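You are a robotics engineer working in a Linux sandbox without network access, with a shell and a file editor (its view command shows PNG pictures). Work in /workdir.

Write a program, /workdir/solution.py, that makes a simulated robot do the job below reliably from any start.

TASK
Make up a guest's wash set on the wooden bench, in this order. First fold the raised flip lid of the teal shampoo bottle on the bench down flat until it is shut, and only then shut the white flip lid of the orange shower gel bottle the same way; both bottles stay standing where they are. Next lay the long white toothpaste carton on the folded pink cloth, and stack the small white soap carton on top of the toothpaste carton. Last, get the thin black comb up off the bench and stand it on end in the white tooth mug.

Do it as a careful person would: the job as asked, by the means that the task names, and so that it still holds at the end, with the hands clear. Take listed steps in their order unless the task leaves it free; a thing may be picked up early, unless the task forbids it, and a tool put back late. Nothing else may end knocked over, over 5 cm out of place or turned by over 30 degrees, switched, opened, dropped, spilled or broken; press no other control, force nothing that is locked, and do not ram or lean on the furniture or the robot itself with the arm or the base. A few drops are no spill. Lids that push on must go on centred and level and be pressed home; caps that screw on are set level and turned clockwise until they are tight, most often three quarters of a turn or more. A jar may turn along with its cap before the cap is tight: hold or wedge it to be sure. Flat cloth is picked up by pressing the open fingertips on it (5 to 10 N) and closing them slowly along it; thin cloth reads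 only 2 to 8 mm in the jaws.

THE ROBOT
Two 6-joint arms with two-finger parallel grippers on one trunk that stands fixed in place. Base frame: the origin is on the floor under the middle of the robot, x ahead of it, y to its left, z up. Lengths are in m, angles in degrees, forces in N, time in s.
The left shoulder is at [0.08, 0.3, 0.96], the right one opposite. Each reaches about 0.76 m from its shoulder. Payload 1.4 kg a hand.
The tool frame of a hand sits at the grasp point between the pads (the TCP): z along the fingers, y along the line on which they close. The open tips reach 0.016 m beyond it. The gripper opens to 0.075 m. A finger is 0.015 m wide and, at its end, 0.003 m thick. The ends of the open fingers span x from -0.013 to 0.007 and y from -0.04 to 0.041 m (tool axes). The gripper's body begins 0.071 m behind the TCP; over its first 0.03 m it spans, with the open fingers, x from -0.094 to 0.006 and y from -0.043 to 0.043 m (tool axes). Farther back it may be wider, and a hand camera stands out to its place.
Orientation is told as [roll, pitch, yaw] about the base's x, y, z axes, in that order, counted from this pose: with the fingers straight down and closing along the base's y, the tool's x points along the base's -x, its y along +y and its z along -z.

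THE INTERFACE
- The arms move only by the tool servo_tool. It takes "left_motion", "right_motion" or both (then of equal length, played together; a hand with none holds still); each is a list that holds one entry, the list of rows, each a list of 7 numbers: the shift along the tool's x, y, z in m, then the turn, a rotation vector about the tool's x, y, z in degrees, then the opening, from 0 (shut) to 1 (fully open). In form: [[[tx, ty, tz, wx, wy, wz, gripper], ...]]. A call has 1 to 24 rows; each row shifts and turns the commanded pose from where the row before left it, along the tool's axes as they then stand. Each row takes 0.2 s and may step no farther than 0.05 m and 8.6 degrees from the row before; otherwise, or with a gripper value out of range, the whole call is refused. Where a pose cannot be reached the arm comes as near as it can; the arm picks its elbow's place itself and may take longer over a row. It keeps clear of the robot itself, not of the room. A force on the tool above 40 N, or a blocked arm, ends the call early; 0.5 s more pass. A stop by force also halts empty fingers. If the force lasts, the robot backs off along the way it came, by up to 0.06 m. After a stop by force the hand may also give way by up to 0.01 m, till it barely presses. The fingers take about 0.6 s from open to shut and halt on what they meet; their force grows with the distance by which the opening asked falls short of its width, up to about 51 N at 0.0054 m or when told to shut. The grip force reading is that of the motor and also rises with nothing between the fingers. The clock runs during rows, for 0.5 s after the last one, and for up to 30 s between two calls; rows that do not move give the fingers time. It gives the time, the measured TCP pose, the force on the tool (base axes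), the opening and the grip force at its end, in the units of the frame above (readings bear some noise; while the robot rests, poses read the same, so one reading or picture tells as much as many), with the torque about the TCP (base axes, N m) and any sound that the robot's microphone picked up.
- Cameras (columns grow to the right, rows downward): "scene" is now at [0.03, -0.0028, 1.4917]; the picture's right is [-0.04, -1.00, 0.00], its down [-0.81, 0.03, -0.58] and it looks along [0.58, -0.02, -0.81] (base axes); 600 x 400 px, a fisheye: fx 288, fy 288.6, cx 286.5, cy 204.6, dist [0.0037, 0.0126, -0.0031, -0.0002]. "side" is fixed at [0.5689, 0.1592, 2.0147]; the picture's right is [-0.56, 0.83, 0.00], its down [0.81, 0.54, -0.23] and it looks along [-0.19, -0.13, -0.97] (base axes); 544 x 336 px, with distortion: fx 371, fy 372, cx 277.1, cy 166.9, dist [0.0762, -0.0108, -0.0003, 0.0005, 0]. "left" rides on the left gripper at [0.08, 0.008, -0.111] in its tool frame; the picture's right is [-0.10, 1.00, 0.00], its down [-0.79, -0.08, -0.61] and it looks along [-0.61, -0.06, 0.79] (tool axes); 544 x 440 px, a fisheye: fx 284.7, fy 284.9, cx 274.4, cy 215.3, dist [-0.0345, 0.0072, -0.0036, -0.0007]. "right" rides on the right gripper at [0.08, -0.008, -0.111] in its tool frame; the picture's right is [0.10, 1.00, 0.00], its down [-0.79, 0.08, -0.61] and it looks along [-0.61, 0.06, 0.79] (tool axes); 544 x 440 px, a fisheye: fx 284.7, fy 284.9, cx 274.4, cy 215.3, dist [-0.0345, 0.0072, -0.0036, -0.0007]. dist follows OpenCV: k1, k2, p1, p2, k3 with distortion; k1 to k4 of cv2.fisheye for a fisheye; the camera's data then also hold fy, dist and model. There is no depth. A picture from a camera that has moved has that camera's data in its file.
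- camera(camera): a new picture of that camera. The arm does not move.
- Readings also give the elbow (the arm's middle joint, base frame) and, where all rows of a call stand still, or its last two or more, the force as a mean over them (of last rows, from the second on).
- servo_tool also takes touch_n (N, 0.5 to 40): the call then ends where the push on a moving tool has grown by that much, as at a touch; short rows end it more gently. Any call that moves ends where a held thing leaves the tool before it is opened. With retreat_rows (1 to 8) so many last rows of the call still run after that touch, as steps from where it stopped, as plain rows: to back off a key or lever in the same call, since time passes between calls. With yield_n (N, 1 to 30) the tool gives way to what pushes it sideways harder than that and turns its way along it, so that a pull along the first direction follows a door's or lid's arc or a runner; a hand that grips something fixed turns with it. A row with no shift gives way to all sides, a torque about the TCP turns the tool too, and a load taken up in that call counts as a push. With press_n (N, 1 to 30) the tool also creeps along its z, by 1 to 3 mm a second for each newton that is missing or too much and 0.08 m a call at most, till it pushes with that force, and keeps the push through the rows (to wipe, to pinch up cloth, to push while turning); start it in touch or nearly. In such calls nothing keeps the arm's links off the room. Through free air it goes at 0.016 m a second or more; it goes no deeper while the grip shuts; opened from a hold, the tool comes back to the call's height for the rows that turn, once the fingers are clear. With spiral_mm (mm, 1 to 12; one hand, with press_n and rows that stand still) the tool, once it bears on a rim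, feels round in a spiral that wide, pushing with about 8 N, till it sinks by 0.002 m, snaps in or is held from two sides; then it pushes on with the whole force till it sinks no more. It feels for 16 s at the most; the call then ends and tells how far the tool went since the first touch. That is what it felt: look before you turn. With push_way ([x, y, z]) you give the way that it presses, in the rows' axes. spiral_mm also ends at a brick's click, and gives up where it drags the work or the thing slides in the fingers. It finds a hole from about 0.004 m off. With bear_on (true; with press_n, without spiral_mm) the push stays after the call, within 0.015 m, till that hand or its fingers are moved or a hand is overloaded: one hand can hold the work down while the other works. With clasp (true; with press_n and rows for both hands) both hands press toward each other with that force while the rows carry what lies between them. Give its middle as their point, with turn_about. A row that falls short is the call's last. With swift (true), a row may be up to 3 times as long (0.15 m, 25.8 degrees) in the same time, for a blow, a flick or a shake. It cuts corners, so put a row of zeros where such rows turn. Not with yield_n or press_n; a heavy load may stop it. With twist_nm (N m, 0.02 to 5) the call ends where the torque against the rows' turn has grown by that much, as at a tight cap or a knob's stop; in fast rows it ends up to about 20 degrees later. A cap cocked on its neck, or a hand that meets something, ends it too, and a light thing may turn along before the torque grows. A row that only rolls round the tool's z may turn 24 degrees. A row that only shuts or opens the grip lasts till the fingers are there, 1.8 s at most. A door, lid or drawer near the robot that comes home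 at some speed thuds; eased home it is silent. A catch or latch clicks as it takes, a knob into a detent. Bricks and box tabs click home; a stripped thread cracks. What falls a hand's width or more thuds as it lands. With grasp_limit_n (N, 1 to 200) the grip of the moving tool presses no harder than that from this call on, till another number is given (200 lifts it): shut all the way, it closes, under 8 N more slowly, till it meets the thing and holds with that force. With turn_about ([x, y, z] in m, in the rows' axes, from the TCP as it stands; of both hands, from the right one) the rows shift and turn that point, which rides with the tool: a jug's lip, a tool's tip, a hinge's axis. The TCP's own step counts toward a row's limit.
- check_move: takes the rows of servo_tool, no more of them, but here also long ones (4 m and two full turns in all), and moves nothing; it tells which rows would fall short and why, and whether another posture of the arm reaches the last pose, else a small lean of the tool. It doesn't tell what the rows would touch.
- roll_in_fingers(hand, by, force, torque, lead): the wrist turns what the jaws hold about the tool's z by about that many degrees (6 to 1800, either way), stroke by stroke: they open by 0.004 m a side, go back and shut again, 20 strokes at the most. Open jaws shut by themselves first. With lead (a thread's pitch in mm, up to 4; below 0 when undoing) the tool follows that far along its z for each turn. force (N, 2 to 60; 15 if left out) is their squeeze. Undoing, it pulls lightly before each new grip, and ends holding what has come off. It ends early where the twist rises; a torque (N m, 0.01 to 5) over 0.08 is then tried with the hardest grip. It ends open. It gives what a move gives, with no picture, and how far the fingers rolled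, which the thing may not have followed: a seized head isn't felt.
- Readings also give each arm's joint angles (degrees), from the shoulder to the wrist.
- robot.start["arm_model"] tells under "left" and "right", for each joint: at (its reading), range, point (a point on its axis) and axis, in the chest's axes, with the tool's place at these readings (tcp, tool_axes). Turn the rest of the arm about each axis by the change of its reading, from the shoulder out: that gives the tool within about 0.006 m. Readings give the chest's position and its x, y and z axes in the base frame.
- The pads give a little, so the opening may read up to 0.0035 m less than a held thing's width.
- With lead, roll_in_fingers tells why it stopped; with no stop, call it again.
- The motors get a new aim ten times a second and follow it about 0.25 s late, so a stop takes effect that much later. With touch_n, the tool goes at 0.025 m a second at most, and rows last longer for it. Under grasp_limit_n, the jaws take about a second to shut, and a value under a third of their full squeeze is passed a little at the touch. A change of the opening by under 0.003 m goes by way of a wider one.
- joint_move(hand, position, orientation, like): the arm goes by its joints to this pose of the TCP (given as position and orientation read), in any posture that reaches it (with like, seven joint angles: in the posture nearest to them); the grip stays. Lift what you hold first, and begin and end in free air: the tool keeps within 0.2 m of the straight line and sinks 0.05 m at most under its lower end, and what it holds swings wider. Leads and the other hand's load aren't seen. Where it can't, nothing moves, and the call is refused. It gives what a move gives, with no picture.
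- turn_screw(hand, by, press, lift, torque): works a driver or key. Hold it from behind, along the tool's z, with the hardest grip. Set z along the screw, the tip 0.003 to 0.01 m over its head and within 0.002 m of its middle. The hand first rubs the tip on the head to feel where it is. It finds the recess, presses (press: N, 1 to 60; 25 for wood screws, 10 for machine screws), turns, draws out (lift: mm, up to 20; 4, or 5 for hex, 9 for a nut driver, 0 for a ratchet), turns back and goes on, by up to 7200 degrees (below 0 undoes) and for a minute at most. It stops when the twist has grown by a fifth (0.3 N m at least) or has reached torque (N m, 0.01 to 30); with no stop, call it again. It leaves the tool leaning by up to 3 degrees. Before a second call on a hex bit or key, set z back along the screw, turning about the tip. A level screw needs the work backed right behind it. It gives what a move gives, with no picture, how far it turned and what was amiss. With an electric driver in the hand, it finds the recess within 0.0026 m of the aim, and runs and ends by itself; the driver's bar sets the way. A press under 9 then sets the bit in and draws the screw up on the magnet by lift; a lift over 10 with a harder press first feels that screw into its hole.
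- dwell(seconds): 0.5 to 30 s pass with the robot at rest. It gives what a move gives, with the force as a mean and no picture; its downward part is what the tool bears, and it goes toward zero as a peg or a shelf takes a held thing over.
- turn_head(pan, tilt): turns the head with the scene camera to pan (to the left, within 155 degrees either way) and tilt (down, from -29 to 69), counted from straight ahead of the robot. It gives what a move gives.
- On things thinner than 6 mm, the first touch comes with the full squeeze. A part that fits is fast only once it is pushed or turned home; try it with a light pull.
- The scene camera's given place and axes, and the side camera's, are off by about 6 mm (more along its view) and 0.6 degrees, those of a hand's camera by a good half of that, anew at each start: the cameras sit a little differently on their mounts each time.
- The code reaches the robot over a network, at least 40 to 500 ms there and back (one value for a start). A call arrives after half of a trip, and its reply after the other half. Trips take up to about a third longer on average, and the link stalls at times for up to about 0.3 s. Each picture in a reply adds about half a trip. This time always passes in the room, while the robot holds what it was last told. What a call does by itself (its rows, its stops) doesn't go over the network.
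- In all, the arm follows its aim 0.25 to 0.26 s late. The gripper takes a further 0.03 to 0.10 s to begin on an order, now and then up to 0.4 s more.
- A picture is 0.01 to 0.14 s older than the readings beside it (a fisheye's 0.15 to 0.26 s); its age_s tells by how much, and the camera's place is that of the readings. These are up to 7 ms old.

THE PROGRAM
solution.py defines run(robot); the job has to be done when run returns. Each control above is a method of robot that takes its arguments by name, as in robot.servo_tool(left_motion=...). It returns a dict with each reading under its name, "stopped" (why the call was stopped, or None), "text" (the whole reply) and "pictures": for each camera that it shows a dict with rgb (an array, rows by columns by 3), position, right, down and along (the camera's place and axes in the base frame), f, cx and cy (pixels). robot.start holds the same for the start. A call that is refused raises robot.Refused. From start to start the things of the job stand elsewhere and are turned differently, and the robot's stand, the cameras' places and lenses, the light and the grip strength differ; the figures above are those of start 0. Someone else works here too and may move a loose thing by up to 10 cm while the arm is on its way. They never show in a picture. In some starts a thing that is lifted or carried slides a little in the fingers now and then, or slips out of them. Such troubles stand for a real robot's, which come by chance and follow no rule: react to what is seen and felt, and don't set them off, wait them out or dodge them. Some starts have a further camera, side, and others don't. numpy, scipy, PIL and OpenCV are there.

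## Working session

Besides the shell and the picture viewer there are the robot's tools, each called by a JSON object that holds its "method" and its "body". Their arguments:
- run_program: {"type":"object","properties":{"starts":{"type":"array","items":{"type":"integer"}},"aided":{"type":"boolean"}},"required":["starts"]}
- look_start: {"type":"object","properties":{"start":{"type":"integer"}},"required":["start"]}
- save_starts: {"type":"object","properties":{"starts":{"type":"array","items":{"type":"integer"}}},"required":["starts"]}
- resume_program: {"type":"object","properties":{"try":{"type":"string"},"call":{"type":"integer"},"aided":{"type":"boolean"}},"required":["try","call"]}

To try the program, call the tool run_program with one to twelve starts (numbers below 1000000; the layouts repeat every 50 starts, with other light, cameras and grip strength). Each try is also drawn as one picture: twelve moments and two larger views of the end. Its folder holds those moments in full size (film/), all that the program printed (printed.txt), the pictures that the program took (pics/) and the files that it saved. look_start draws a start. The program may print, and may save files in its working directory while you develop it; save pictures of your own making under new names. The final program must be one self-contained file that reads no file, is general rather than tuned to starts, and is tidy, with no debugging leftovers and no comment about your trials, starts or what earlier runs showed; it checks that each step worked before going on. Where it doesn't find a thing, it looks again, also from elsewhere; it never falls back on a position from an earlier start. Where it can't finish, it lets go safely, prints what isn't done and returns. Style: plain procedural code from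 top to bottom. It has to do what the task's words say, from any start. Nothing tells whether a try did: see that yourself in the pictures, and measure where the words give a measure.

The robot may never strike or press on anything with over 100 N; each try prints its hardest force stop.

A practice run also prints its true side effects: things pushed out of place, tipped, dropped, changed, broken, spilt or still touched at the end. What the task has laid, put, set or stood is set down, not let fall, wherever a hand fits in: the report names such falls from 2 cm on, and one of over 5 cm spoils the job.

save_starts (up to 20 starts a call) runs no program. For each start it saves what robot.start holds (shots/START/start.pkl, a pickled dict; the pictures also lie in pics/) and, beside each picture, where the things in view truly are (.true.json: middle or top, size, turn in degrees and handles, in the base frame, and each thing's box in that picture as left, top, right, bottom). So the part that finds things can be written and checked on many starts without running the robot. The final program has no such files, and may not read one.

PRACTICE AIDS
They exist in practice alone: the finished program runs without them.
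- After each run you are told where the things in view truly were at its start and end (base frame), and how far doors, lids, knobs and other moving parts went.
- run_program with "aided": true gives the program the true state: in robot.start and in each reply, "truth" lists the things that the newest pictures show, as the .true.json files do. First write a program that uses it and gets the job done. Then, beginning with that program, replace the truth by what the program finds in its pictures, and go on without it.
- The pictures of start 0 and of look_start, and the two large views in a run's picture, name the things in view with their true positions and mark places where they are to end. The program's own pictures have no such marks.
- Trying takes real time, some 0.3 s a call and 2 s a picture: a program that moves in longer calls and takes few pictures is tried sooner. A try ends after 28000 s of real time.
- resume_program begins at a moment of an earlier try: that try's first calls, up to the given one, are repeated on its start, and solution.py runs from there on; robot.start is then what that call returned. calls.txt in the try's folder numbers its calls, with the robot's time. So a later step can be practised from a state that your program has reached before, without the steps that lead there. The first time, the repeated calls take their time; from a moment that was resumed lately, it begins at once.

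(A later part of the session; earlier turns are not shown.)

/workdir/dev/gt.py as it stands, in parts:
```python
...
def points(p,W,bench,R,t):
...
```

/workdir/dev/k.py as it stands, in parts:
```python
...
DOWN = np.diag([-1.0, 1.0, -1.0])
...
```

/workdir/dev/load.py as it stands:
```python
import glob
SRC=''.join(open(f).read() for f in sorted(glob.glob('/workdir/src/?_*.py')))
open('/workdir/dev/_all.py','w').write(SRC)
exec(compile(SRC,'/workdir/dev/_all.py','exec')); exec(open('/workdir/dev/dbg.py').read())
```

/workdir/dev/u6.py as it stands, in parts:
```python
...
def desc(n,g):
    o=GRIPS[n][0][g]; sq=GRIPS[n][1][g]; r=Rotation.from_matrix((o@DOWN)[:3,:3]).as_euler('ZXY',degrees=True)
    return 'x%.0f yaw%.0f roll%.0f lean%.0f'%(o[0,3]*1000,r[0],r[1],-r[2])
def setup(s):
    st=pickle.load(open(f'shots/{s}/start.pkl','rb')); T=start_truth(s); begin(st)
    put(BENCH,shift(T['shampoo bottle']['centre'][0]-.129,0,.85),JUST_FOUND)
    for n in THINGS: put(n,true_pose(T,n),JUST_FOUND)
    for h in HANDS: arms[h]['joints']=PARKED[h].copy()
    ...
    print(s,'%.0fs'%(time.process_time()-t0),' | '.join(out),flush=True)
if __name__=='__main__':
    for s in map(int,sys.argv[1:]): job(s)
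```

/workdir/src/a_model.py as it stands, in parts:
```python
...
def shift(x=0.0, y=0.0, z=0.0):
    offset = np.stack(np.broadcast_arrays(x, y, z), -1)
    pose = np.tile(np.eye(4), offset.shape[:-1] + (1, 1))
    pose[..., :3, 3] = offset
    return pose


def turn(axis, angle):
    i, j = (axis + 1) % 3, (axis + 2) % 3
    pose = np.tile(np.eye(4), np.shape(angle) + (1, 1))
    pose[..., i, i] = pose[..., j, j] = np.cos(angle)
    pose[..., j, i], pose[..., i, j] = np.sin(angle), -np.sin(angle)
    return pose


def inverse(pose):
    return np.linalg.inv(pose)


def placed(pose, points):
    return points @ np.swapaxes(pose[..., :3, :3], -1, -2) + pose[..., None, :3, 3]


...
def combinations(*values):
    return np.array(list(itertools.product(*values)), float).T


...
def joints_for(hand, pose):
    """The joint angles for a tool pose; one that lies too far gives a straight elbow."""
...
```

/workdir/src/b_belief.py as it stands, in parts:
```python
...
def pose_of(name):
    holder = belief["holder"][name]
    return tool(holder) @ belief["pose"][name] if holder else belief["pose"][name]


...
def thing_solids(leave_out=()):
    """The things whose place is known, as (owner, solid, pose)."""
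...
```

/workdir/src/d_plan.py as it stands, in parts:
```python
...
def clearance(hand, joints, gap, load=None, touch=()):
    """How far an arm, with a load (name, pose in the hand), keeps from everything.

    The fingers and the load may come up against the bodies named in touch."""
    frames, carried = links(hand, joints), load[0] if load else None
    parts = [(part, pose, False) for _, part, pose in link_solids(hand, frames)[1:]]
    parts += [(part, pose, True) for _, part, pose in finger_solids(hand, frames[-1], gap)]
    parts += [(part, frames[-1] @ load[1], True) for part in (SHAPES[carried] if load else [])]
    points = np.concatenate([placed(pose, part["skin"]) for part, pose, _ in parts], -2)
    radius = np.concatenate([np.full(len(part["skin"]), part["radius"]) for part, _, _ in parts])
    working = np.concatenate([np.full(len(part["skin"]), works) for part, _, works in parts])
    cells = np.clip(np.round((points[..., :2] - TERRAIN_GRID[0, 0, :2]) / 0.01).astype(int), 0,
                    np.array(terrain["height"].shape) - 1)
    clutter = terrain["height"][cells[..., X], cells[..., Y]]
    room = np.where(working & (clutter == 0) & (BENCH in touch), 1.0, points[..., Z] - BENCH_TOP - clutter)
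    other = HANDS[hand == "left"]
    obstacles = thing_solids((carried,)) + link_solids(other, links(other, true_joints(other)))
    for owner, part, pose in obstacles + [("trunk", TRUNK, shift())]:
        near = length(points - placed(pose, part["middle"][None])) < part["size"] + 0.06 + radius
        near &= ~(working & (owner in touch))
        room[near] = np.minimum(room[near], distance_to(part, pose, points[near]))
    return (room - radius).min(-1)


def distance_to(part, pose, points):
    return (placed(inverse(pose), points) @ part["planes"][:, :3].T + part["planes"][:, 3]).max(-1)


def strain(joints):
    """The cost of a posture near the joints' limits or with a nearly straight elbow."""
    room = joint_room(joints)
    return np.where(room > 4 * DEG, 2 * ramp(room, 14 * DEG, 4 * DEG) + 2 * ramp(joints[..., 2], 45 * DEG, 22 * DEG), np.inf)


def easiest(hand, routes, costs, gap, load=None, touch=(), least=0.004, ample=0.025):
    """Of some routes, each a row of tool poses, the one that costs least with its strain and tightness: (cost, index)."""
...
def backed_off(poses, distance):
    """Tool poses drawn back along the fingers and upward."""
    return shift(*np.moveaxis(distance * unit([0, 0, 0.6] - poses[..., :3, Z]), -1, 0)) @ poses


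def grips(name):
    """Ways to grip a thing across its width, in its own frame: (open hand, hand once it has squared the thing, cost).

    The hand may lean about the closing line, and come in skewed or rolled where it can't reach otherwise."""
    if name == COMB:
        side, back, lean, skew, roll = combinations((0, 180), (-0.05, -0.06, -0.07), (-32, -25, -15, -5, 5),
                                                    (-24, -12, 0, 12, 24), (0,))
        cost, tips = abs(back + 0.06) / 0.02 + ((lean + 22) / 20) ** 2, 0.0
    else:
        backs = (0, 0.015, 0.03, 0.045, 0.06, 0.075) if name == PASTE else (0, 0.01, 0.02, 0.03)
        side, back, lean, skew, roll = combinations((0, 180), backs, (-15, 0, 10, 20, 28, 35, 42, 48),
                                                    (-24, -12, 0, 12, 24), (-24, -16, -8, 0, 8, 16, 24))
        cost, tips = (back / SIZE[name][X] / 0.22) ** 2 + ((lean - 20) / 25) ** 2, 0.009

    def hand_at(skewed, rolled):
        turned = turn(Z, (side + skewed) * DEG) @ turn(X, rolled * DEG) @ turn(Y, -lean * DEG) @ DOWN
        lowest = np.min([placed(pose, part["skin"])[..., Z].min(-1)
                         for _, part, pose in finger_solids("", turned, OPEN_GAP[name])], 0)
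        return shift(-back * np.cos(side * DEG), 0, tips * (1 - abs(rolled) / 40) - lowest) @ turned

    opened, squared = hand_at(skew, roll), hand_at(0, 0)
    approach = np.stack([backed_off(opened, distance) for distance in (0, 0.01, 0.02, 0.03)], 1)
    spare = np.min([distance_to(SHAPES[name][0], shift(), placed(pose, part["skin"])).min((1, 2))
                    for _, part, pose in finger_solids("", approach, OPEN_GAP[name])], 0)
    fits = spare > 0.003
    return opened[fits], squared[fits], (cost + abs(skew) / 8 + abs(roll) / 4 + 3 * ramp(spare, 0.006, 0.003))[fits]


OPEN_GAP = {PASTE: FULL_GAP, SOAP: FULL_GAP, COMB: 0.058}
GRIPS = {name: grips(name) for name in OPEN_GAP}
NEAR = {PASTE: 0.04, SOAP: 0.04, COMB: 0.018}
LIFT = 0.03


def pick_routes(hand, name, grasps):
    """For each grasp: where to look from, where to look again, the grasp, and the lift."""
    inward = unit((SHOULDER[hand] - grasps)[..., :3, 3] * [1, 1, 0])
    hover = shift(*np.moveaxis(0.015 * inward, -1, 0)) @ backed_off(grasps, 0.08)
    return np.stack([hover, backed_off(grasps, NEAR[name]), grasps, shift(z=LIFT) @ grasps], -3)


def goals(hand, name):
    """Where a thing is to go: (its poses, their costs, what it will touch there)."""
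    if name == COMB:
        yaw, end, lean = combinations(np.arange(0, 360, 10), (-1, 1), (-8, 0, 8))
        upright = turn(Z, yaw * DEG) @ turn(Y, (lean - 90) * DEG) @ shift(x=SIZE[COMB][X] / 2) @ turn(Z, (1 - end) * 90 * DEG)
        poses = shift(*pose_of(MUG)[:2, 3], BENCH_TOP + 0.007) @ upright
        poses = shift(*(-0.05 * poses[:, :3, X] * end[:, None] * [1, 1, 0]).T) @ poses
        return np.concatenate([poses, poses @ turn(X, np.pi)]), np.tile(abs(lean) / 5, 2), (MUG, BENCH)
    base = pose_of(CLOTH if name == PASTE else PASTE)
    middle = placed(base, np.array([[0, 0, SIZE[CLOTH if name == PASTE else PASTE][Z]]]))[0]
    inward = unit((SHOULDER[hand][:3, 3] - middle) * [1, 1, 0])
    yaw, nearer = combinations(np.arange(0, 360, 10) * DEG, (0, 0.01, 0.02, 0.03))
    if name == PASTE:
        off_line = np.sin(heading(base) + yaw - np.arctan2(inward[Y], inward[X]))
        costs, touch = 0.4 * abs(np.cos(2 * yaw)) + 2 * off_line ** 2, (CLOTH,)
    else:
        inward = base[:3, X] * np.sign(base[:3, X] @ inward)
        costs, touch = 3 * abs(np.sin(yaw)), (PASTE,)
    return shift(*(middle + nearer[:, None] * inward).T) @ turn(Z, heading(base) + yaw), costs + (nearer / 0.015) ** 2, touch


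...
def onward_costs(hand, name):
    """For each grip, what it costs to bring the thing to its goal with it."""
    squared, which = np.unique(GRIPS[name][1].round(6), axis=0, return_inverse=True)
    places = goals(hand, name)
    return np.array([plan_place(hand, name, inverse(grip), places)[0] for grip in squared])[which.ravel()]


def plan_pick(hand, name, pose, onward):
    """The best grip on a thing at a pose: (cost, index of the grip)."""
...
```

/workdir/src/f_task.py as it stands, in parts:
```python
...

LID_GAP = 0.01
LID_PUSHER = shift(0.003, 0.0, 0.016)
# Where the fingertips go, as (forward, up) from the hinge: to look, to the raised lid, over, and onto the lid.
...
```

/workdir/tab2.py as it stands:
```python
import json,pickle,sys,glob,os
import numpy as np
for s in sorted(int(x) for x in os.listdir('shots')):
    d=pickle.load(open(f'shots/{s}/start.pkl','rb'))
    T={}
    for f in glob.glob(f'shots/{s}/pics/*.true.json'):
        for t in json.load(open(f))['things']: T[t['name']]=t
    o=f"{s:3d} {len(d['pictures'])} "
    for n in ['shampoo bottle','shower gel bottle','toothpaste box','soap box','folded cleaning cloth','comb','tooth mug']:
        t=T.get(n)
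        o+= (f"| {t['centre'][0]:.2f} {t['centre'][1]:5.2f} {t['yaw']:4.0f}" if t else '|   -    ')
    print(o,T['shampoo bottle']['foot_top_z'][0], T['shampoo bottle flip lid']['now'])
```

```bash
cd /workdir; export OPENBLAS_NUM_THREADS=1; python tab2.py; (python dev/u6.py $(seq 0 19) > /tmp/p0.txt 2>&1 &) ; python dev/u6.py $(seq 20 39) > /tmp/p1.txt 2>&1; sleep 8; cat /tmp/p0.txt /tmp/p1.txt
```

```text
  0 4 | 0.51 -0.10   90| 0.51  0.02   90| 0.46  0.47   40| 0.41  0.20   90| 0.57  0.25   33| 0.41 -0.10  -87| 0.51 -0.25   41 0.85 110.0
  1 4 | 0.61 -0.25   90| 0.61 -0.13   90| 0.56  0.29    6| 0.52  0.05   90| 0.73  0.10   89| 0.55 -0.17  -92| 0.56 -0.39  -22 0.85 110.0
  2 4 | 0.61 -0.15   90| 0.61 -0.03   90| 0.61  0.36  179| 0.52  0.15   90| 0.65  0.17   90| 0.53 -0.06  -98| 0.70 -0.28  -94 0.85 110.0
  3 4 | 0.61 -0.15   90| 0.61 -0.03   90| 0.58  0.40   53| 0.52  0.15   90| 0.67  0.19  -94| 0.51 -0.06  -93| 0.57 -0.38  142 0.85 110.0
  4 4 | 0.51 -0.25   90| 0.51 -0.13   90| 0.61  0.24  152| 0.41  0.05   90| 0.56  0.05 -169| 0.41 -0.24   86| 0.59 -0.30    5 0.85 110.0
  5 4 | 0.51 -0.10   90| 0.51  0.02   90| 0.52  0.43 -153| 0.41  0.24   82| 0.57  0.24  -85| 0.45 -0.05  -87| 0.43 -0.21 -151 0.85 110.0
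  6 4 | 0.51 -0.15   90| 0.51 -0.03   90| 0.51  0.37   15| 0.41  0.15   90| 0.60  0.19   45| 0.42 -0.03   70| 0.62 -0.23   56 0.85 110.0
  7 4 | 0.46 -0.15   90| 0.46 -0.03   90| 0.53  0.47  -81| 0.38  0.11   85| 0.54  0.18   88| 0.38 -0.11  -85| 0.56 -0.28  101 0.85 110.0
  8 4 | 0.51 -0.15   90| 0.51 -0.03   90| 0.59  0.35   20| 0.41  0.15   90| 0.62  0.18   93| 0.40 -0.04   96| 0.55 -0.27  -10 0.85 110.0
  9 4 | 0.61 -0.15   90| 0.61 -0.03   90| 0.73  0.34 -161| 0.52  0.15   90| 0.65  0.17   90| 0.53 -0.04  -98| 0.57 -0.38  142 0.85 110.0
 10 4 | 0.51 -0.20   90| 0.51 -0.08   90| 0.50  0.38  123| 0.40  0.08   89| 0.62  0.15  122| 0.41 -0.17   82| 0.62 -0.39   82 0.85 110.0
 11 4 | 0.61 -0.15   90| 0.61 -0.03   90| 0.58  0.40  170| 0.52  0.15   90| 0.72  0.18  -74| 0.52 -0.04  105| 0.56 -0.30 -170 0.85 110.0
 12 4 | 0.61 -0.15   90| 0.61 -0.03   90| 0.67  0.40  113| 0.52  0.15   90| 0.70  0.18    8| 0.54 -0.09   91| 0.54 -0.38  -10 0.85 110.0
 13 4 | 0.51 -0.15   90| 0.51 -0.03   90| 0.46  0.41 -101| 0.41  0.15   90| 0.57  0.18   84| 0.42 -0.07   90| 0.56 -0.31  138 0.85 110.0
 14 4 | 0.51 -0.10   90| 0.51  0.02   90| 0.50  0.46   -3| 0.41  0.20   90| 0.60  0.31  101| 0.42 -0.05  -93| 0.52 -0.33   80 0.85 110.0
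 15 4 | 0.61 -0.15   90| 0.61 -0.03   90| 0.66  0.41 -122| 0.52  0.15   90| 0.71  0.19  -60| 0.53 -0.09  -81| 0.53 -0.34    5 0.85 110.0
 16 4 | 0.46 -0.15   90| 0.46 -0.03   90| 0.48  0.43   27| 0.38  0.13   72| 0.57  0.17  -88| 0.37 -0.06  -70| 0.56 -0.35  133 0.85 110.0
 17 4 | 0.51 -0.10   90| 0.51  0.02   90| 0.47  0.46    8| 0.41  0.20   90| 0.59  0.23 -114| 0.42 -0.01   72| 0.48 -0.22  128 0.85 110.0
 18 4 | 0.51 -0.15   90| 0.51 -0.03   90| 0.51  0.44   86| 0.43  0.10   36| 0.60  0.18   88| 0.42 -0.07   90| 0.59 -0.30  140 0.85 110.0
 19 4 | 0.51 -0.15   90| 0.51 -0.03   90| 0.48  0.38  -36| 0.41  0.15   90| 0.55  0.17   90| 0.42 -0.06   80| 0.60 -0.31 -167 0.85 110.0
 20 4 | 0.61 -0.15   90| 0.61 -0.03   90| 0.69  0.34 -178| 0.52  0.15   90| 0.65  0.17   90| 0.50 -0.09   93| 0.51 -0.26 -165 0.85 110.0
 21 4 | 0.46 -0.20   90| 0.46 -0.08   90| 0.49  0.41  117| 0.36  0.16  103| 0.54  0.13  -70| 0.36 -0.06  -92| 0.44 -0.29 -163 0.85 110.0
 22 4 | 0.51 -0.15   90| 0.51 -0.03   90| 0.59  0.41  -81| 0.47  0.26  152| 0.64  0.19   -6| 0.42 -0.07   90| 0.42 -0.33   35 0.85 110.0
 23 4 | 0.51 -0.15   90| 0.51 -0.03   90| 0.49  0.38 -140| 0.41  0.15   90| 0.60  0.20   89| 0.40 -0.13   90| 0.61 -0.22  165 0.85 110.0
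 24 4 | 0.61 -0.15   90| 0.61 -0.03   90| 0.66  0.36   85| 0.52  0.12   99| 0.68  0.14    3| 0.51 -0.12   92| 0.71 -0.33 -127 0.85 110.0
 25 4 | 0.51 -0.15   90| 0.51 -0.03   90| 0.49  0.37  -51| 0.41  0.15   90| 0.55  0.17   90| 0.45 -0.07  -90| 0.56 -0.30  107 0.85 110.0
 26 4 | 0.61 -0.15   90| 0.61 -0.03   90| 0.63  0.40   38| 0.52  0.15   90| 0.74  0.18   -3| 0.51 -0.19  101| 0.62 -0.31 -103 0.85 110.0
 27 4 | 0.51 -0.15   90| 0.51 -0.03   90| 0.48  0.39  142| 0.42  0.20   86| 0.63  0.18  -78| 0.42 -0.15  -84| 0.64 -0.22 -134 0.85 110.0
 28 4 | 0.61 -0.15   90| 0.61 -0.03   90| 0.66  0.42 -111| 0.52  0.15   90| 0.67  0.17 -163| 0.53 -0.10   91| 0.57 -0.33    8 0.85 110.0
 29 4 | 0.51 -0.10   90| 0.51  0.02   90| 0.56  0.45   62| 0.41  0.20   90| 0.55  0.22   90| 0.42 -0.00   80| 0.61 -0.20 -120 0.85 110.0
 30 4 | 0.51 -0.15   90| 0.51 -0.03   90| 0.56  0.41 -106| 0.41  0.15   90| 0.56  0.14 -162| 0.40 -0.06  -96| 0.61 -0.28  -47 0.85 110.0
 31 4 | 0.51 -0.15   90| 0.51 -0.03   90| 0.46  0.45   88| 0.41  0.15   90| 0.55  0.17   90| 0.43 -0.07   98| 0.62 -0.16  118 0.85 110.0
 32 4 | 0.51 -0.15   90| 0.51 -0.03   90| 0.58  0.34  -12| 0.41  0.15   90| 0.56  0.16   -7| 0.42 -0.07   90| 0.63 -0.23 -175 0.85 110.0
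 33 4 | 0.61 -0.15   90| 0.61 -0.03   90| 0.60  0.35   26| 0.52  0.15   90| 0.69  0.18  114| 0.54 -0.05  -99| 0.51 -0.32   87 0.85 110.0
 34 4 | 0.51 -0.10   90| 0.51  0.02   90| 0.46  0.43 -138| 0.40  0.24  -89| 0.55  0.22   90| 0.42 -0.06  -87| 0.56 -0.33  -15 0.85 110.0
 35 4 | 0.61 -0.15   90| 0.61 -0.03   90| 0.59  0.44   22| 0.54  0.15  -49| 0.73  0.21 -113| 0.52 -0.07   90| 0.60 -0.34  -86 0.85 110.0
 36 4 | 0.46 -0.15   90| 0.46 -0.03   90| 0.44  0.38   69| 0.36  0.15   90| 0.52  0.15    3| 0.39 -0.19  100| 0.55 -0.18   24 0.85 110.0
 37 4 | 0.51 -0.15   90| 0.51 -0.03   90| 0.56  0.37  160| 0.41  0.18  -76| 0.57  0.13    2| 0.41 -0.05   88| 0.49 -0.34  -35 0.85 110.0
 38 4 | 0.61 -0.25   90| 0.61 -0.13   90| 0.60  0.34  108| 0.52  0.05   90| 0.67  0.08  -27| 0.52 -0.17   90| 0.56 -0.39  137 0.85 110.0
 39 4 | 0.46 -0.20   90| 0.46 -0.08   90| 0.49  0.39 -161| 0.36  0.10   90| 0.58  0.16  -13| 0.36 -0.17 -103| 0.56 -0.26 -169 0.85 110.0
{'toothpaste carton': 2964, 'soap carton': 348, 'comb': 94} [18, 30, 22, 6, 92, 9, 18, 32, 18, 32]
0 2s r20,65 | l-40,65 | past l x0 yaw-0 roll0 lean28 c0.1+0.4 111 | soap l x0 yaw180 roll0 lean28 c0.2+0.5 121 | comb r x60 yaw-0 roll0 lean-15 c0.1+0.0 131
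1 1s r-0,60 | r-0,60 | past l x-60 yaw-0 roll0 lean48 c3.4+1.6 111 | soap l x30 yaw180 roll0 lean48 c3.5+5.8 131 | FAIL can't reach the comb
2 1s r-0,60 | r30,65 | past l x15 yaw180 roll0 lean48 c1.4+0.8 121 | soap l x0 yaw180 roll0 lean42 c3.1+2.6 131 | comb r x60 yaw-0 roll0 lean-32 c1.1+1.6 131
3 1s r-0,60 | r30,65 | past l x-30 yaw-0 roll0 lean42 c1.3+0.7 121 | soap l x20 yaw-168 roll0 lean48 c7.2+0.0 131 | comb r x60 yaw-0 roll0 lean-25 c0.0+0.0 121
4 3s r-0,60 | r10,65 | past l x15 yaw180 roll0 lean35 c0.5+0.4 121 | soap l x10 yaw180 roll0 lean42 c2.6+0.0 121 | comb r x-60 yaw180 roll0 lean-15 c0.1+0.0 131
5 2s r20,65 | l-40,65 | past l x0 yaw180 roll0 lean28 c0.1+0.7 111 | soap l x0 yaw-0 roll0 lean28 c1.0+0.5 121 | FAIL can't reach the comb
6 3s r10,65 | r40,65 | past l x0 yaw-0 roll0 lean35 c0.4+0.4 111 | soap l x10 yaw180 roll0 lean35 c0.6+0.1 121 | comb r x-70 yaw-156 roll0 lean5 c9.8+0.0 141
7 2s r20,65 | r40,60 | past l x0 yaw180 roll-8 lean28 c2.2+0.7 121 | soap l x0 yaw180 roll0 lean28 c0.1+0.0 121 | comb r x70 yaw-0 roll0 lean-32 c1.1+0.0 131
8 2s r10,65 | r40,65 | past l x-15 yaw-0 roll0 lean35 c0.5+0.7 121 | soap l x0 yaw180 roll0 lean42 c0.8+0.0 121 | comb r x-60 yaw168 roll0 lean-32 c3.7+0.0 121
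9 1s r-0,60 | r30,65 | past l x45 yaw168 roll0 lean48 c4.3+0.8 121 | soap l x0 yaw180 roll0 lean42 c3.1+2.6 131 | comb r x70 yaw-0 roll0 lean-32 c2.3+0.0 121
10 2s r-0,60 | r30,65 | past l x15 yaw180 roll0 lean35 c0.5+0.6 131 | soap l x0 yaw180 roll0 lean42 c0.8+0.1 131 | comb r x-60 yaw180 roll0 lean-25 c0.0+0.0 131
11 1s r-0,60 | r30,65 | past l x45 yaw180 roll0 lean48 c2.5+1.0 111 | soap l x20 yaw180 roll0 lean48 c2.9+4.0 131 | FAIL can't reach the comb
12 1s r-0,60 | r30,65 | past l x30 yaw-168 roll24 lean48 c10.7+1.0 121 | soap l x20 yaw180 roll0 lean48 c2.9+1.9 131 | comb r x-70 yaw168 roll0 lean-32 c3.5+0.0 221
13 2s r10,65 | r40,65 | past l x0 yaw180 roll0 lean28 c0.1+0.7 121 | soap l x0 yaw180 roll0 lean28 c2.6+0.7 121 | comb r x-60 yaw180 roll0 lean-32 c0.3+0.0 131
14 2s r20,65 | l-40,65 | past l x-15 yaw-0 roll0 lean28 c0.2+0.7 121 | soap l x0 yaw180 roll0 lean35 c0.4+0.0 131 | comb r x60 yaw-0 roll0 lean-32 c0.6+0.0 121
15 1s r-0,60 | r30,65 | past l x45 yaw180 roll0 lean48 c3.2+0.5 121 | soap l x20 yaw180 roll0 lean48 c2.9+2.7 131 | comb r x70 yaw-12 roll0 lean-25 c5.8+0.0 231
16 2s r20,65 | r40,60 | past l x0 yaw-0 roll0 lean28 c0.1+0.7 111 | soap l x0 yaw180 roll0 lean35 c0.4+0.0 121 | comb r x-60 yaw180 roll0 lean5 c2.0+0.0 NOPATH
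17 5s r20,65 | l-40,65 | past l x-15 yaw-0 roll0 lean28 c0.2+0.7 111 | soap l x0 yaw180 roll0 lean35 c0.4+0.0 121 | comb l x70 yaw-0 roll0 lean-25 c2.3+5.3 122 STOP(0.45 0.06 100) | comb l x50 yaw-12 roll0 lean5 c5.6+2.2 NOPATH
18 2s r10,65 | r40,65 | past l x0 yaw-0 roll0 lean35 c0.4+0.7 131 | soap l x0 yaw0 roll8 lean42 c4.2+0.0 131 | comb r x-60 yaw180 roll0 lean-32 c0.3+0.0 131
19 2s r10,65 | r40,65 | past l x0 yaw-0 roll0 lean28 c0.1+0.8 121 | soap l x0 yaw180 roll0 lean35 c0.9+0.0 121 | comb r x-60 yaw180 roll0 lean-32 c2.1+0.0 131
{'toothpaste carton': 2964, 'soap carton': 348, 'comb': 94} [18, 30, 22, 6, 92, 9, 18, 32, 18, 32]
20 1s r-0,60 | r30,65 | past l x15 yaw180 roll0 lean48 c1.4+0.8 121 | soap l x0 yaw180 roll0 lean42 c3.1+2.6 131 | FAIL no place to take a new grip on the comb
21 3s r-0,60 | r40,65 | past l x0 yaw180 roll0 lean28 c0.8+0.4 131 | soap l x0 yaw180 roll0 lean28 c0.1+0.1 121 | comb r x-60 yaw180 roll0 lean5 c2.0+1.6 NOPATH
22 2s r10,65 | r40,65 | past l x0 yaw168 roll-8 lean42 c6.1+0.7 131 | soap l x10 yaw180 roll0 lean42 c1.0+0.1 121 | comb r x-60 yaw180 roll0 lean-25 c0.4+0.0 233
23 2s r10,65 | r40,65 | past l x0 yaw180 roll0 lean35 c0.4+0.7 111 | soap l x10 yaw180 roll0 lean35 c0.6+0.1 121 | comb r x-60 yaw180 roll0 lean-25 c0.0+0.0 131
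24 1s r-0,60 | r30,65 | past l x-30 yaw-12 roll-24 lean42 c9.9+1.3 121 | soap l x20 yaw180 roll0 lean48 c4.1+0.1 131 | comb r x-60 yaw180 roll0 lean-15 c0.9+0.0 131
25 2s r10,65 | r40,65 | past l x0 yaw-0 roll0 lean28 c0.1+0.8 121 | soap l x0 yaw180 roll0 lean35 c0.9+0.0 121 | FAIL can't reach the comb
26 1s r-0,60 | r30,65 | past l x-45 yaw-0 roll0 lean48 c2.5+2.2 121 | soap l x30 yaw180 roll0 lean48 c4.5+3.9 131 | comb r x-60 yaw168 roll0 lean-15 c3.8+0.0 131
27 2s r10,65 | r40,65 | past l x15 yaw180 roll0 lean35 c0.5+0.8 121 | soap l x0 yaw180 roll0 lean42 c0.9+0.2 131 | comb r x60 yaw-0 roll0 lean-25 c0.0+0.0 131
28 1s r-0,60 | r30,65 | past l x15 yaw168 roll-8 lean48 c5.4+0.7 121 | soap l x30 yaw180 roll0 lean48 c4.7+0.2 131 | comb r x-60 yaw168 roll0 lean-15 c3.3+0.0 221
29 2s r20,65 | l-40,65 | past l x-15 yaw-0 roll0 lean28 c0.2+0.9 121 | soap l x0 yaw180 roll0 lean28 c0.6+0.3 121 | comb r x-70 yaw-168 roll0 lean-32 c3.4+0.1 131
30 2s r10,65 | r40,65 | past l x15 yaw180 roll0 lean35 c0.5+0.4 121 | soap l x20 yaw180 roll0 lean28 c2.2+0.1 121 | comb r x60 yaw-0 roll0 lean-32 c1.0+0.0 131
31 3s r10,65 | r40,65 | past l x0 yaw-0 roll0 lean28 c0.1+0.8 121 | soap l x0 yaw180 roll0 lean35 c0.9+0.0 121 | comb r x50 yaw-0 roll0 lean5 c6.1+0.7 NOPATH
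32 3s r10,65 | r40,65 | past l x0 yaw-0 roll0 lean28 c0.1+0.7 121 | soap l x30 yaw180 roll0 lean28 c5.1+0.0 121 | comb r x-60 yaw180 roll0 lean-25 c0.4+0.0 131
33 1s r-0,60 | r30,65 | past l x-30 yaw-0 roll0 lean48 c1.8+0.5 121 | soap l x10 yaw180 roll0 lean48 c1.8+1.5 131 | comb r x60 yaw-0 roll0 lean-32 c3.3+0.0 231
34 2s r20,65 | l-40,65 | past l x0 yaw180 roll0 lean28 c0.1+0.7 121 | soap l x0 yaw-0 roll0 lean28 c2.0+0.0 121 | comb r x70 yaw-0 roll0 lean-32 c0.8+0.0 141
35 1s r-0,60 | r30,65 | past l x-45 yaw-0 roll0 lean48 c2.5+1.2 111 | soap l x-30 yaw-0 roll0 lean48 c3.5+1.7 121 | comb r x-60 yaw180 roll0 lean-25 c0.2+0.0 121
36 3s r20,65 | r40,60 | past l x0 yaw-0 roll0 lean20 c0.0+0.6 121 | soap l x20 yaw180 roll0 lean28 c2.9+0.0 121 | comb r x-60 yaw180 roll0 lean-25 c0.1+0.0 131
37 2s r10,65 | r40,65 | past l x15 yaw180 roll0 lean28 c0.2+0.6 121 | soap l x0 yaw-0 roll0 lean35 c0.4+0.0 121 | comb r x-70 yaw180 roll0 lean-32 c0.8+0.0 221
38 1s r-0,60 | r-0,60 | past l x15 yaw-168 roll0 lean48 c3.9+1.2 131 | soap l x10 yaw180 roll8 lean48 c8.4+0.9 121 | comb r x-50 yaw168 roll0 lean-25 c2.7+0.0 231
39 2s r-0,60 | r40,65 | past l x15 yaw180 roll0 lean28 c0.2+0.7 111 | soap l x0 yaw180 roll0 lean35 c0.4+0.0 121 | comb r x60 yaw-0 roll0 lean-25 c0.0+0.0 131
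```

```bash
cd /workdir; export OPENBLAS_NUM_THREADS=1; python - <<'E'
import re
s=open('src/d_plan.py').read()
old=s[s.index("    if name == COMB:\n        side, back"):s.index("    else:\n        backs =")]
new='''    if name == COMB:
        side, back, lean, skew, roll = combinations((0, 180), (-0.076, -0.068, -0.06, -0.05, 0.05, 0.06, 0.068, 0.076),
                                                    (-38, -32, -25, -15, -5, 5, 15, 25, 35, 44), (-24, -12, 0, 12, 24), (0,))
        cost, tips = abs(abs(back) - 0.06) / 0.015 + ((lean * np.sign(back) - 22) / 20) ** 2, 0.0
'''
s=s.replace(old,new); open('src/d_plan.py','w').write(s)
E
cat > dev/u7.py <<'E'
exec(open('/workdir/dev/u6.py').read().split("if __name__")[0])
for s in map(int,sys.argv[1:]):
    setup(s); belief['lid']={SHAMPOO:0,GEL:0}
    for n in (PASTE,SOAP):
        p,c,_=goals('left',n); put(n,p[c.argmin()],JUST_FOUND)
    for h in HANDS:
        t0=time.process_time(); on=onward_costs(h,COMB); t1=time.process_time()-t0
        rt=pick_routes(h,COMB,pose_of(COMB)@GRIPS[COMB][0]); J=joints_for(h,rt); stn=strain(J).max(-1); ok=np.where(np.isfinite(stn))[0]
        room=np.array([clearance(h,J[i],OPEN_GAP[COMB],None,(COMB,BENCH)) for i in ok])
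        print(s,h,'reach',len(ok),'onward',np.isfinite(on).sum(),'%.1fs'%t1)
        if len(ok):
            for k in np.argsort(-np.minimum(room.min(1),.012)+.001*(GRIPS[COMB][2][ok]+stn[ok]+np.minimum(on[ok],8)))[:4]:
                print('   ',desc(COMB,ok[k]),room[k]*1000,'strain %.1f cost %.1f onward %.1f'%(stn[ok[k]],GRIPS[COMB][2][ok[k]],on[ok[k]]))
E
python dev/u7.py 1 5 11 25 20 17 16 21 31 6
```

```text
{'toothpaste carton': 2964, 'soap carton': 348, 'comb': 560} [18, 30, 22, 6, 92, 9, 18, 32, 18, 32]
1 left reach 0 onward 0 0.1s
1 right reach 87 onward 292 2.3s
    x60 yaw-12 roll0 lean-25 [ 8.29 -7.54 -7.59 -7.59] strain 0.0 cost 1.7 onward 0.0
    x50 yaw-12 roll0 lean-32 [-6.76 -5.03 -6.79 -6.79] strain 0.0 cost 2.9 onward 0.0
    x50 yaw-12 roll0 lean-25 [ 8.29 -6.99 -8.29 -8.29] strain 0.0 cost 2.4 onward 0.0
    x68 yaw-12 roll0 lean-15 [11.16 -8.48 -9.31 -9.31] strain 0.6 cost 2.2 onward 0.0
5 left reach 103 onward 150 2.1s
    x-68 yaw-0 roll0 lean44 [22.47 -1.08 -0.91 -1.07] strain 0.0 cost 1.7 onward inf
    x-68 yaw168 roll0 lean-15 [ 9.5  -5.24 -5.29 -5.29] strain 0.9 cost 2.2 onward 2.6
    x-76 yaw-0 roll0 lean44 [26.61 -0.29 -0.74 -0.91] strain 0.0 cost 2.3 onward inf
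    x-76 yaw168 roll0 lean-15 [12.9  -4.6  -3.77 -4.59] strain 0.7 cost 2.7 onward 3.2
5 right reach 227 onward 344 2.1s
    x60 yaw-168 roll0 lean35 [  3.19  -4.68 -10.12  -6.59] strain 0.3 cost 2.3 onward 0.2
    x-50 yaw180 roll0 lean35 [ 3.8  -1.31 -2.61 -1.13] strain 0.0 cost 8.8 onward 2.2
    x68 yaw-168 roll0 lean35 [ -1.3   -5.44 -10.12  -3.42] strain 0.4 cost 2.8 onward 0.6
    x-50 yaw168 roll0 lean35 [17.02 -0.2  -2.57 -2.83] strain 0.0 cost 10.7 onward 2.2
11 left reach 48 onward 16 0.2s
    x60 yaw180 roll0 lean35 [70.69 34.07 29.55 31.7 ] strain 0.0 cost 0.4 onward inf
    x68 yaw180 roll0 lean35 [67.42 37.76 32.76 36.46] strain 0.0 cost 1.0 onward inf
    x50 yaw180 roll0 lean35 [58.81 30.07 26.51 27.88] strain 0.0 cost 1.1 onward inf
    x60 yaw180 roll0 lean44 [52.8  36.23 20.31 41.73] strain 0.0 cost 1.2 onward inf
11 right reach 61 onward 292 2.1s
    x50 yaw-24 roll0 lean44 [35.07 18.03 13.95 13.95] strain 0.0 cost 16.9 onward 0.8
    x60 yaw-24 roll0 lean44 [52.24 17.16 13.77 13.77] strain 0.0 cost 16.2 onward 3.1
    x-50 yaw168 roll0 lean-38 [ 9.71 -1.51 -3.16 -0.2 ] strain 0.0 cost 4.4 onward 0.0
    x68 yaw-24 roll0 lean44 [53.6  17.27 15.36 15.36] strain 0.0 cost 16.7 onward 3.0
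25 left reach 92 onward 0 0.4s
    x-76 yaw168 roll0 lean-25 [16.79 11.16  7.68  9.28] strain 0.0 cost 2.8 onward inf
    x-68 yaw168 roll0 lean-25 [19.81  5.91  1.95  1.38] strain 0.0 cost 2.2 onward inf
    x-76 yaw168 roll0 lean-15 [27.4   5.79  3.34  1.77] strain 0.3 cost 2.7 onward inf
    x-68 yaw168 roll0 lean-32 [12.22  7.5   0.29  5.48] strain 0.0 cost 2.7 onward inf
25 right reach 227 onward 298 2.4s
    x76 yaw-12 roll0 lean-38 [25.46  0.81 -4.5  -4.5 ] strain 1.1 cost 3.9 onward 0.0
    x76 yaw-12 roll0 lean-32 [23.69 -3.21 -7.46 -7.46] strain 1.2 cost 3.3 onward 0.0
    x68 yaw-12 roll0 lean-38 [23.86 -3.8  -7.93 -7.93] strain 1.4 cost 3.3 onward 0.0
    x-76 yaw156 roll0 lean15 [13.31 -0.66 -1.98 -2.3 ] strain 1.1 cost 8.8 onward 1.6
20 left reach 41 onward 118 1.0s
    x60 yaw180 roll0 lean44 [71.51 36.23 20.31 33.78] strain 0.0 cost 1.2 onward inf
    x60 yaw180 roll0 lean35 [64.46 20.64 17.95 17.95] strain 0.9 cost 0.4 onward inf
    x68 yaw180 roll0 lean35 [67.29 24.53 21.14 21.14] strain 0.7 cost 1.0 onward inf
    x68 yaw180 roll0 lean44 [75.28 36.23 20.31 38.84] strain 0.0 cost 1.7 onward inf
20 right reach 163 onward 350 2.3s
    x50 yaw-0 roll0 lean35 [18.18 15.49 17.12 17.12] strain 0.0 cost 8.8 onward 2.2
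    x60 yaw180 roll0 lean-15 [15.13 16.47 14.92 18.83] strain 1.3 cost 3.4 onward inf
    x50 yaw-12 roll0 lean35 [18.18 22.43 28.66 27.31] strain 0.0 cost 10.7 onward 2.2
    x68 yaw180 roll0 lean-15 [19.74 22.86 20.47 20.47] strain 1.6 cost 4.0 onward inf
17 left reach 214 onward 78 2.9s
    x76 yaw-0 roll0 lean-25 [32.16 17.33 13.96 13.14] strain 0.0 cost 1.1 onward inf
    x60 yaw12 roll0 lean-25 [40.12 17.23 12.97 12.  ] strain 0.1 cost 1.7 onward inf
    x60 yaw12 roll0 lean-32 [34.42 18.88 16.22 16.8 ] strain 0.0 cost 2.2 onward inf
    x68 yaw12 roll0 lean-25 [43.55 18.38 17.13 17.6 ] strain 0.0 cost 2.2 onward inf
17 right reach 121 onward 332 2.6s
    x-60 yaw-0 roll0 lean25 [20.65 18.84 19.62 19.62] strain 0.0 cost 0.0 onward 0.0
    x-68 yaw-0 roll0 lean25 [18.91 17.56 18.34 17.77] strain 0.0 cost 0.6 onward 0.1
    x-50 yaw-0 roll0 lean25 [17.63 21.66 23.71 23.71] strain 0.0 cost 0.7 onward 0.0
    x-60 yaw-0 roll0 lean15 [19.09 21.32 18.89 18.89] strain 0.0 cost 0.1 onward 0.8
16 left reach 117 onward 0 0.1s
    x-60 yaw-0 roll0 lean5 [26.71 19.71 20.06 20.06] strain 0.0 cost 0.7 onward inf
    x-68 yaw-0 roll0 lean5 [22.48 17.43 17.52 17.52] strain 0.0 cost 1.3 onward inf
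    x-50 yaw-0 roll0 lean5 [32.07 23.21 23.56 23.56] strain 0.3 cost 1.4 onward inf
    x-76 yaw-0 roll0 lean5 [18.27 16.68 16.78 16.78] strain 0.0 cost 1.8 onward inf
16 right reach 356 onward 310 2.1s
    x-60 yaw180 roll0 lean5 [15.66 28.56 30.72 27.44] strain 0.1 cost 1.8 onward 0.0
    x-60 yaw180 roll0 lean-5 [22.26 33.02 34.69 32.2 ] strain 1.6 cost 0.7 onward 0.0
    x-68 yaw180 roll0 lean5 [16.24 28.59 30.61 27.56] strain 0.2 cost 2.4 onward 0.0
    x-50 yaw180 roll0 lean-5 [21.52 33.02 34.89 32.08] strain 1.4 cost 1.4 onward 0.0
21 left reach 147 onward 0 2.4s
    x-60 yaw-0 roll0 lean15 [13.4  12.36 10.71 10.71] strain 0.0 cost 0.1 onward inf
    x-68 yaw-0 roll0 lean15 [11.08 16.88 15.22 15.22] strain 0.0 cost 0.7 onward inf
    x-60 yaw-0 roll0 lean44 [16.58 12.97 10.9  12.52] strain 0.0 cost 1.2 onward inf
    x-60 yaw-12 roll0 lean35 [16.34 16.74 16.03 16.03] strain 0.0 cost 2.3 onward inf
21 right reach 240 onward 344 3.5s
    x60 yaw180 roll0 lean25 [28.55 17.91 14.61 14.61] strain 0.0 cost 0.0 onward 1.0
    x68 yaw180 roll0 lean25 [28.77 19.22 20.66 20.66] strain 0.0 cost 0.6 onward 1.4
    x60 yaw168 roll0 lean25 [28.84 23.41 20.16 20.16] strain 0.0 cost 1.6 onward 1.0
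    x76 yaw180 roll0 lean25 [28.34 12.68 16.29 16.29] strain 0.0 cost 1.1 onward 1.7
31 left reach 86 onward 0 2.1s
    x60 yaw180 roll0 lean35 [16.56 17.21 12.46 12.47] strain 0.0 cost 0.4 onward inf
    x68 yaw180 roll0 lean35 [15.99 20.14 18.1  17.68] strain 0.0 cost 1.0 onward inf
    x60 yaw180 roll0 lean44 [20.15 22.75 19.44 19.1 ] strain 0.0 cost 1.2 onward inf
    x76 yaw180 roll0 lean35 [19.69 18.76 19.1  20.34] strain 0.0 cost 1.5 onward inf
31 right reach 275 onward 192 4.1s
    x68 yaw-0 roll0 lean15 [23.76 12.4  13.79 12.75] strain 0.2 cost 4.0 onward 1.9
    x76 yaw-0 roll0 lean15 [23.72 14.89 16.61 15.46] strain 0.5 cost 4.5 onward 1.7
    x50 yaw-0 roll0 lean5 [24.03 11.21 11.91 11.06] strain 2.8 cost 2.5 onward 0.7
    x68 yaw-12 roll0 lean15 [31.69 16.76 16.92 16.34] strain 0.0 cost 5.7 onward 1.9
6 left reach 155 onward 0 0.8s
    x60 yaw-0 roll0 lean-25 [45.02 24.02 20.84 19.53] strain 0.0 cost 0.0 onward inf
    x60 yaw-0 roll0 lean-32 [34.42 21.75 12.11 23.52] strain 0.0 cost 0.2 onward inf
    x60 yaw-0 roll0 lean-15 [40.83 16.93 15.55 14.21] strain 0.3 cost 0.1 onward inf
    x68 yaw-0 roll0 lean-25 [39.45 30.   20.52 24.95] strain 0.0 cost 0.6 onward inf
6 right reach 141 onward 198 3.0s
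    x-76 yaw-168 roll0 lean-32 [58.03 34.19 17.29 42.06] strain 2.0 cost 3.3 onward 0.6
    x60 yaw-0 roll0 lean15 [26.83 11.78 11.33 10.94] strain 0.9 cost 3.4 onward 1.7
    x60 yaw-12 roll0 lean15 [28.07 19.08 18.63 18.08] strain 0.8 cost 5.2 onward 1.7
    x-60 yaw-0 roll0 lean25 [22.15 23.25 18.54 22.45] strain 0.0 cost 0.0 onward inf
```

```bash
cd /workdir; export OPENBLAS_NUM_THREADS=1; grep -n "if name == COMB" -A4 src/d_plan.py | head -12; python - <<'E'
s=open('src/d_plan.py').read()
old="""    room = np.where(working & (clutter == 0) & (BENCH in touch), 1.0, points[..., Z] - BENCH_TOP - clutter)
"""
new="""    room = np.maximum(points[..., Z] - BENCH_TOP - clutter, -placed(inverse(pose_of(BENCH)), points)[..., X] - 0.01)
    room[working & (clutter == 0) & (BENCH in touch)] = 1.0
"""
assert old in s; s=s.replace(old,new)
old="def goals(hand, name):"
new='''def rake_routes():
    """Ways to hook the shut fingertips behind the comb and draw it away from what stands near it: (routes, costs).

    A route, in the comb's frame, is where to look from, above the far edge, down behind it, drawn along, and lifted."""
    side, along, yaw, lean = combinations((-90, 90), (-0.02, -0.01, 0, 0.01, 0.02), (-30, -15, 0, 15, 30), (20, 30, 40, 48))
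    hand = turn(Z, yaw * DEG) @ turn(Y, -lean * DEG) @ DOWN @ shift(x=-FINGERTIP[0, X], z=-FINGERTIP[0, Z])
    down = shift(SIZE[COMB][Y] / 2 + 0.009, along) @ hand
    poses = [backed_off(down, 0.08), shift(z=0.015) @ down, down, shift(x=-RAKE - 0.007) @ down,
             shift(x=-RAKE - 0.004, z=0.03) @ down]
    routes = turn(Z, side * DEG)[:, None] @ np.stack(poses, 1)
    ends = turn(Z, side * DEG) @ shift(x=-RAKE) @ turn(Z, -side * DEG)
    return routes, ends, abs(along) / 0.01 + abs(yaw) / 20 + abs(lean - 30) / 15


def plan_rake():
    """The hand, the route and the comb's pose after it, or None if no rake keeps the comb on the bench."""
    routes, ends, costs = rake_routes()
    pose = pose_of(COMB)
    on_bench = placed(inverse(pose_of(BENCH)) @ pose @ ends, np.zeros((1, 3)))[:, 0, X] > 0.022
    corners = placed(pose @ ends, SHAPES[COMB][0]["skin"])
    room = np.min([distance_to(part, there, corners).min(-1) for _, part, there in thing_solids((COMB,))], 0)
    costs = np.where(on_bench & (room > 0.01), costs, np.inf)
    (_, index), hand = min(((easiest(hand, pose @ routes, costs, SHUT_GAP, touch=(COMB, BENCH), least=-0.002, ample=0.012), hand)
                            for hand in HANDS), key=lambda plan: plan[0][0])
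    return None if index is None else (hand, routes[index], ends[index])


def goals(hand, name):'''
s=s.replace(old,new).replace("LIFT = 0.03\n","LIFT = 0.03\nRAKE = 0.035\nSHUT_GAP = 0.01\n")
open('src/d_plan.py','w').write(s)
s=open('src/f_task.py').read()
s=s.replace("LID_GAP = 0.01\n","").replace("LID_GAP","SHUT_GAP")
open('src/f_task.py','w').write(s)
E
cat > dev/u7.py <<'E'
exec(open('/workdir/dev/u6.py').read().split("if __name__")[0])
for s in map(int,sys.argv[1:]):
    setup(s); belief['lid']={SHAMPOO:0,GEL:0}
    for n in (PASTE,SOAP):
        p,c,_=goals('left',n); put(n,p[c.argmin()],JUST_FOUND)
    on={h:onward_costs(h,COMB) for h in HANDS}
    print(s,'direct',[plan_pick(h,COMB,pose_of(COMB),on[h]) for h in HANDS])
    r=plan_rake()
    if r:
        h,rt,e=r; p=pose_of(COMB); print('  rake',h,(p@rt[2])[:3,3],Rotation.from_matrix((p@rt[2]@DOWN)[:3,:3]).as_euler('ZXY',degrees=True),clearance(h,joints_for(h,p@rt),.01,None,(COMB,BENCH))*1000,[plan_pick(h,COMB,p@e,on[h]) for h in HANDS])
E
python dev/u7.py 1 5 11 25 20 12 15
```

```text
101:    if name == COMB:
102-        side, back, lean, skew, roll = combinations((0, 180), (-0.076, -0.068, -0.06, -0.05, 0.05, 0.06, 0.068, 0.076),
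103-                                                    (-38, -32, -25, -15, -5, 5, 15, 25, 35, 44), (-24, -12, 0, 12, 24), (0,))
104-        cost, tips = abs(abs(back) - 0.06) / 0.015 + ((lean * np.sign(back) - 22) / 20) ** 2, 0.0
105-    else:
--
140:    if name == COMB:
141-        yaw, end, lean = combinations(np.arange(0, 360, 10), (-1, 1), (-8, 0, 8))
142-        upright = turn(Z, yaw * DEG) @ turn(Y, (lean - 90) * DEG) @ shift(x=SIZE[COMB][X] / 2) @ turn(Z, (1 - end) * 90 * DEG)
143-        poses = shift(*pose_of(MUG)[:2, 3], BENCH_TOP + 0.007) @ upright
144-        poses = shift(*(-0.05 * poses[:, :3, X] * end[:, None] * [1, 1, 0]).T) @ poses
--
{'toothpaste carton': 2964, 'soap carton': 348, 'comb': 560} [18, 30, 22, 6, 92, 9, 18, 32, 18, 32]
1 direct [(inf, None), (inf, None)]
  rake right [ 0.57 -0.17  0.87] [ 28.  -0. -48.] [29.06  8.74  8.74 31.87 36.15] [(inf, None), (np.float64(1.79768919711522), np.int64(85))]
5 direct [(inf, None), (inf, None)]
  rake right [ 0.47 -0.05  0.87] [-27.   0. -48.] [19.2  10.92  6.68 22.12 16.87] [(np.float64(6.663949662301602), np.int64(328)), (np.float64(6.435273958912858), np.int64(404))]
11 direct [(inf, None), (np.float64(18.07892671723511), np.int64(135))]
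25 direct [(inf, None), (inf, None)]
  rake right [ 0.47 -0.07  0.87] [ 15.   0. -48.] [12.58  7.25  5.52  7.81 11.26] [(inf, None), (np.float64(0.2603213759256357), np.int64(80))]
20 direct [(inf, None), (np.float64(4.872539519266108), np.int64(462))]
12 direct [(inf, None), (np.float64(3.659641068104233), np.int64(286))]
15 direct [(inf, None), (np.float64(6.049879476016054), np.int64(48))]
```

```bash
cd /workdir; df -h . | tail -1; ls runs runs/009*/ runs/009*/pics | head -60; cat shots/0/pics/000_scene.true.json | head -c 2500; cat runs/009*/calls.txt | head -8
```

```text
/dev/vda        252G  1.7G   80G   3% /
runs:
003_start0
004_start0
005_start0
006_start0
007_start0
008_start0
009_start0

runs/009_start0/:
calls.txt
film
film.png
out.txt
pics
printed.txt
solution.py

runs/009_start0/pics:
000_left.json
000_left.png
000_right.json
000_right.png
000_scene.json
000_scene.png
000_side.json
000_side.png
006_scene.json
006_scene.png
007_side.json
007_side.png
009_left.json
009_left.png
010_side.json
010_side.png
013_left.json
013_left.png
016_side.json
016_side.png
019_left.json
019_left.png
020_side.json
020_side.png
022_left.json
022_left.png
023_side.json
023_side.png
026_side.json
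026_side.png
028_side.json
028_side.png
030_side.json
030_side.png
032_side.json
032_side.png
035_left.json
035_left.png
036_side.json
036_side.png
037_side.json
{"time_s": 0.0, "things": [{"name": "shampoo bottle flip lid", "centre": [0.478, -0.1, 1.064], "handles": [[0.475, -0.1, 1.086]], "moves": "turns", "axis": [0.0, -1.0, 0.0], "pivot": [0.489, -0.1, 1.046], "now": 110.0, "shut_open": [0.0, 150.0], "box": [313, 143, 332, 155]}, {"name": "shower gel bottle flip lid", "centre": [0.48, 0.02, 1.044], "handles": [[0.476, 0.02, 1.065]], "moves": "turns", "axis": [0.0, -1.0, 0.0], "pivot": [0.49, 0.02, 1.027], "now": 110.0, "shut_open": [0.0, 150.0], "box": [260, 150, 276, 161]}, {"name": "toothpaste box", "centre": [0.464, 0.471, 0.869], "size": [0.185, 0.042, 0.038], "yaw": 40.0, "tilt": 0, "foot_top_z": [0.85, 0.888], "box": [104, 186, 136, 240]}, {"name": "folded cleaning cloth", "centre": [0.575, 0.254, 0.86], "size": [0.161, 0.168, 0.02], "yaw": 33.0, "tilt": 0, "foot_top_z": [0.849, 0.871], "box": [168, 154, 229, 211]}, {"name": "soap box", "centre": [0.415, 0.2, 0.867], "size": [0.092, 0.062, 0.034], "yaw": 90.0, "tilt": 0, "foot_top_z": [0.85, 0.884], "box": [184, 212, 222, 239]}, {"name": "comb", "centre": [0.409, -0.104, 0.852], "size": [0.175, 0.04, 0.004], "yaw": -87.0, "tilt": 0, "foot_top_z": [0.85, 0.854], "box": [285, 217, 352, 237]}, {"name": "tooth mug", "centre": [0.512, -0.249, 0.9], "size": [0.07, 0.068, 0.1], "yaw": 41.0, "tilt": 0, "foot_top_z": [0.85, 0.95], "box": [354, 162, 385, 202]}, {"name": "shampoo bottle", "centre": [0.51, -0.1, 0.947], "size": [0.076, 0.044, 0.195], "yaw": 90.0, "tilt": 0, "foot_top_z": [0.85, 1.045], "box": [300, 140, 334, 202]}, {"name": "shower gel bottle", "centre": [0.51, 0.02, 0.938], "size": [0.068, 0.042, 0.175],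 "yaw": 90.0, "tilt": 0, "foot_top_z": [0.85, 1.025], "box": [256, 147, 284, 203]}, {"name": "cleaning cupboard drawer", "centre": [0.681, 0.49, 0.729], "handles": [[0.39, 0.49, 0.747]], "moves": "slides", "axis": [-1.0, 0.0, 0.0], "now": 0.0, "shut_open": [0.0, 0.575], "box": [108, 240, 206, 259]}, {"name": "soap bottle", "centre": [0.72, 0.08, 0.906], "size": [0.058, 0.058, 0.112], "yaw": -90.0, "tilt": 0, "foot_top_z": [0.85, 0.961], "box": [241, 118, 263, 153]}, {"name": "sponge", "centre": [0.72, -0.34, 0.866], "corners": [[0.68, -0.304, 0.853], [0.702, -0.391, 0.853], [0.76, -0.376, 0.867], [0.738, -0.289, 0.879]], "top_z": 0.882, "box": [361, 129, 396, 155]}, {"name": "soap refill bottle", "centre": [0.81, 0.36, 0.951], "size": [0.078, 0.078, 0.203], "yaw": -100.0, "tilt": 0, "foot_top_z": [0.85, 1.053], "box": [155, 87, 192, 142]}, {"name": "1 1.3 s servo_tool
2 4.2 s servo_tool
3 5.6 s servo_tool
4 8.5 s servo_tool
5 8.8 s camera
6 9.2 s camera
7 11.9 s servo_tool
8 12.2 s camera
```

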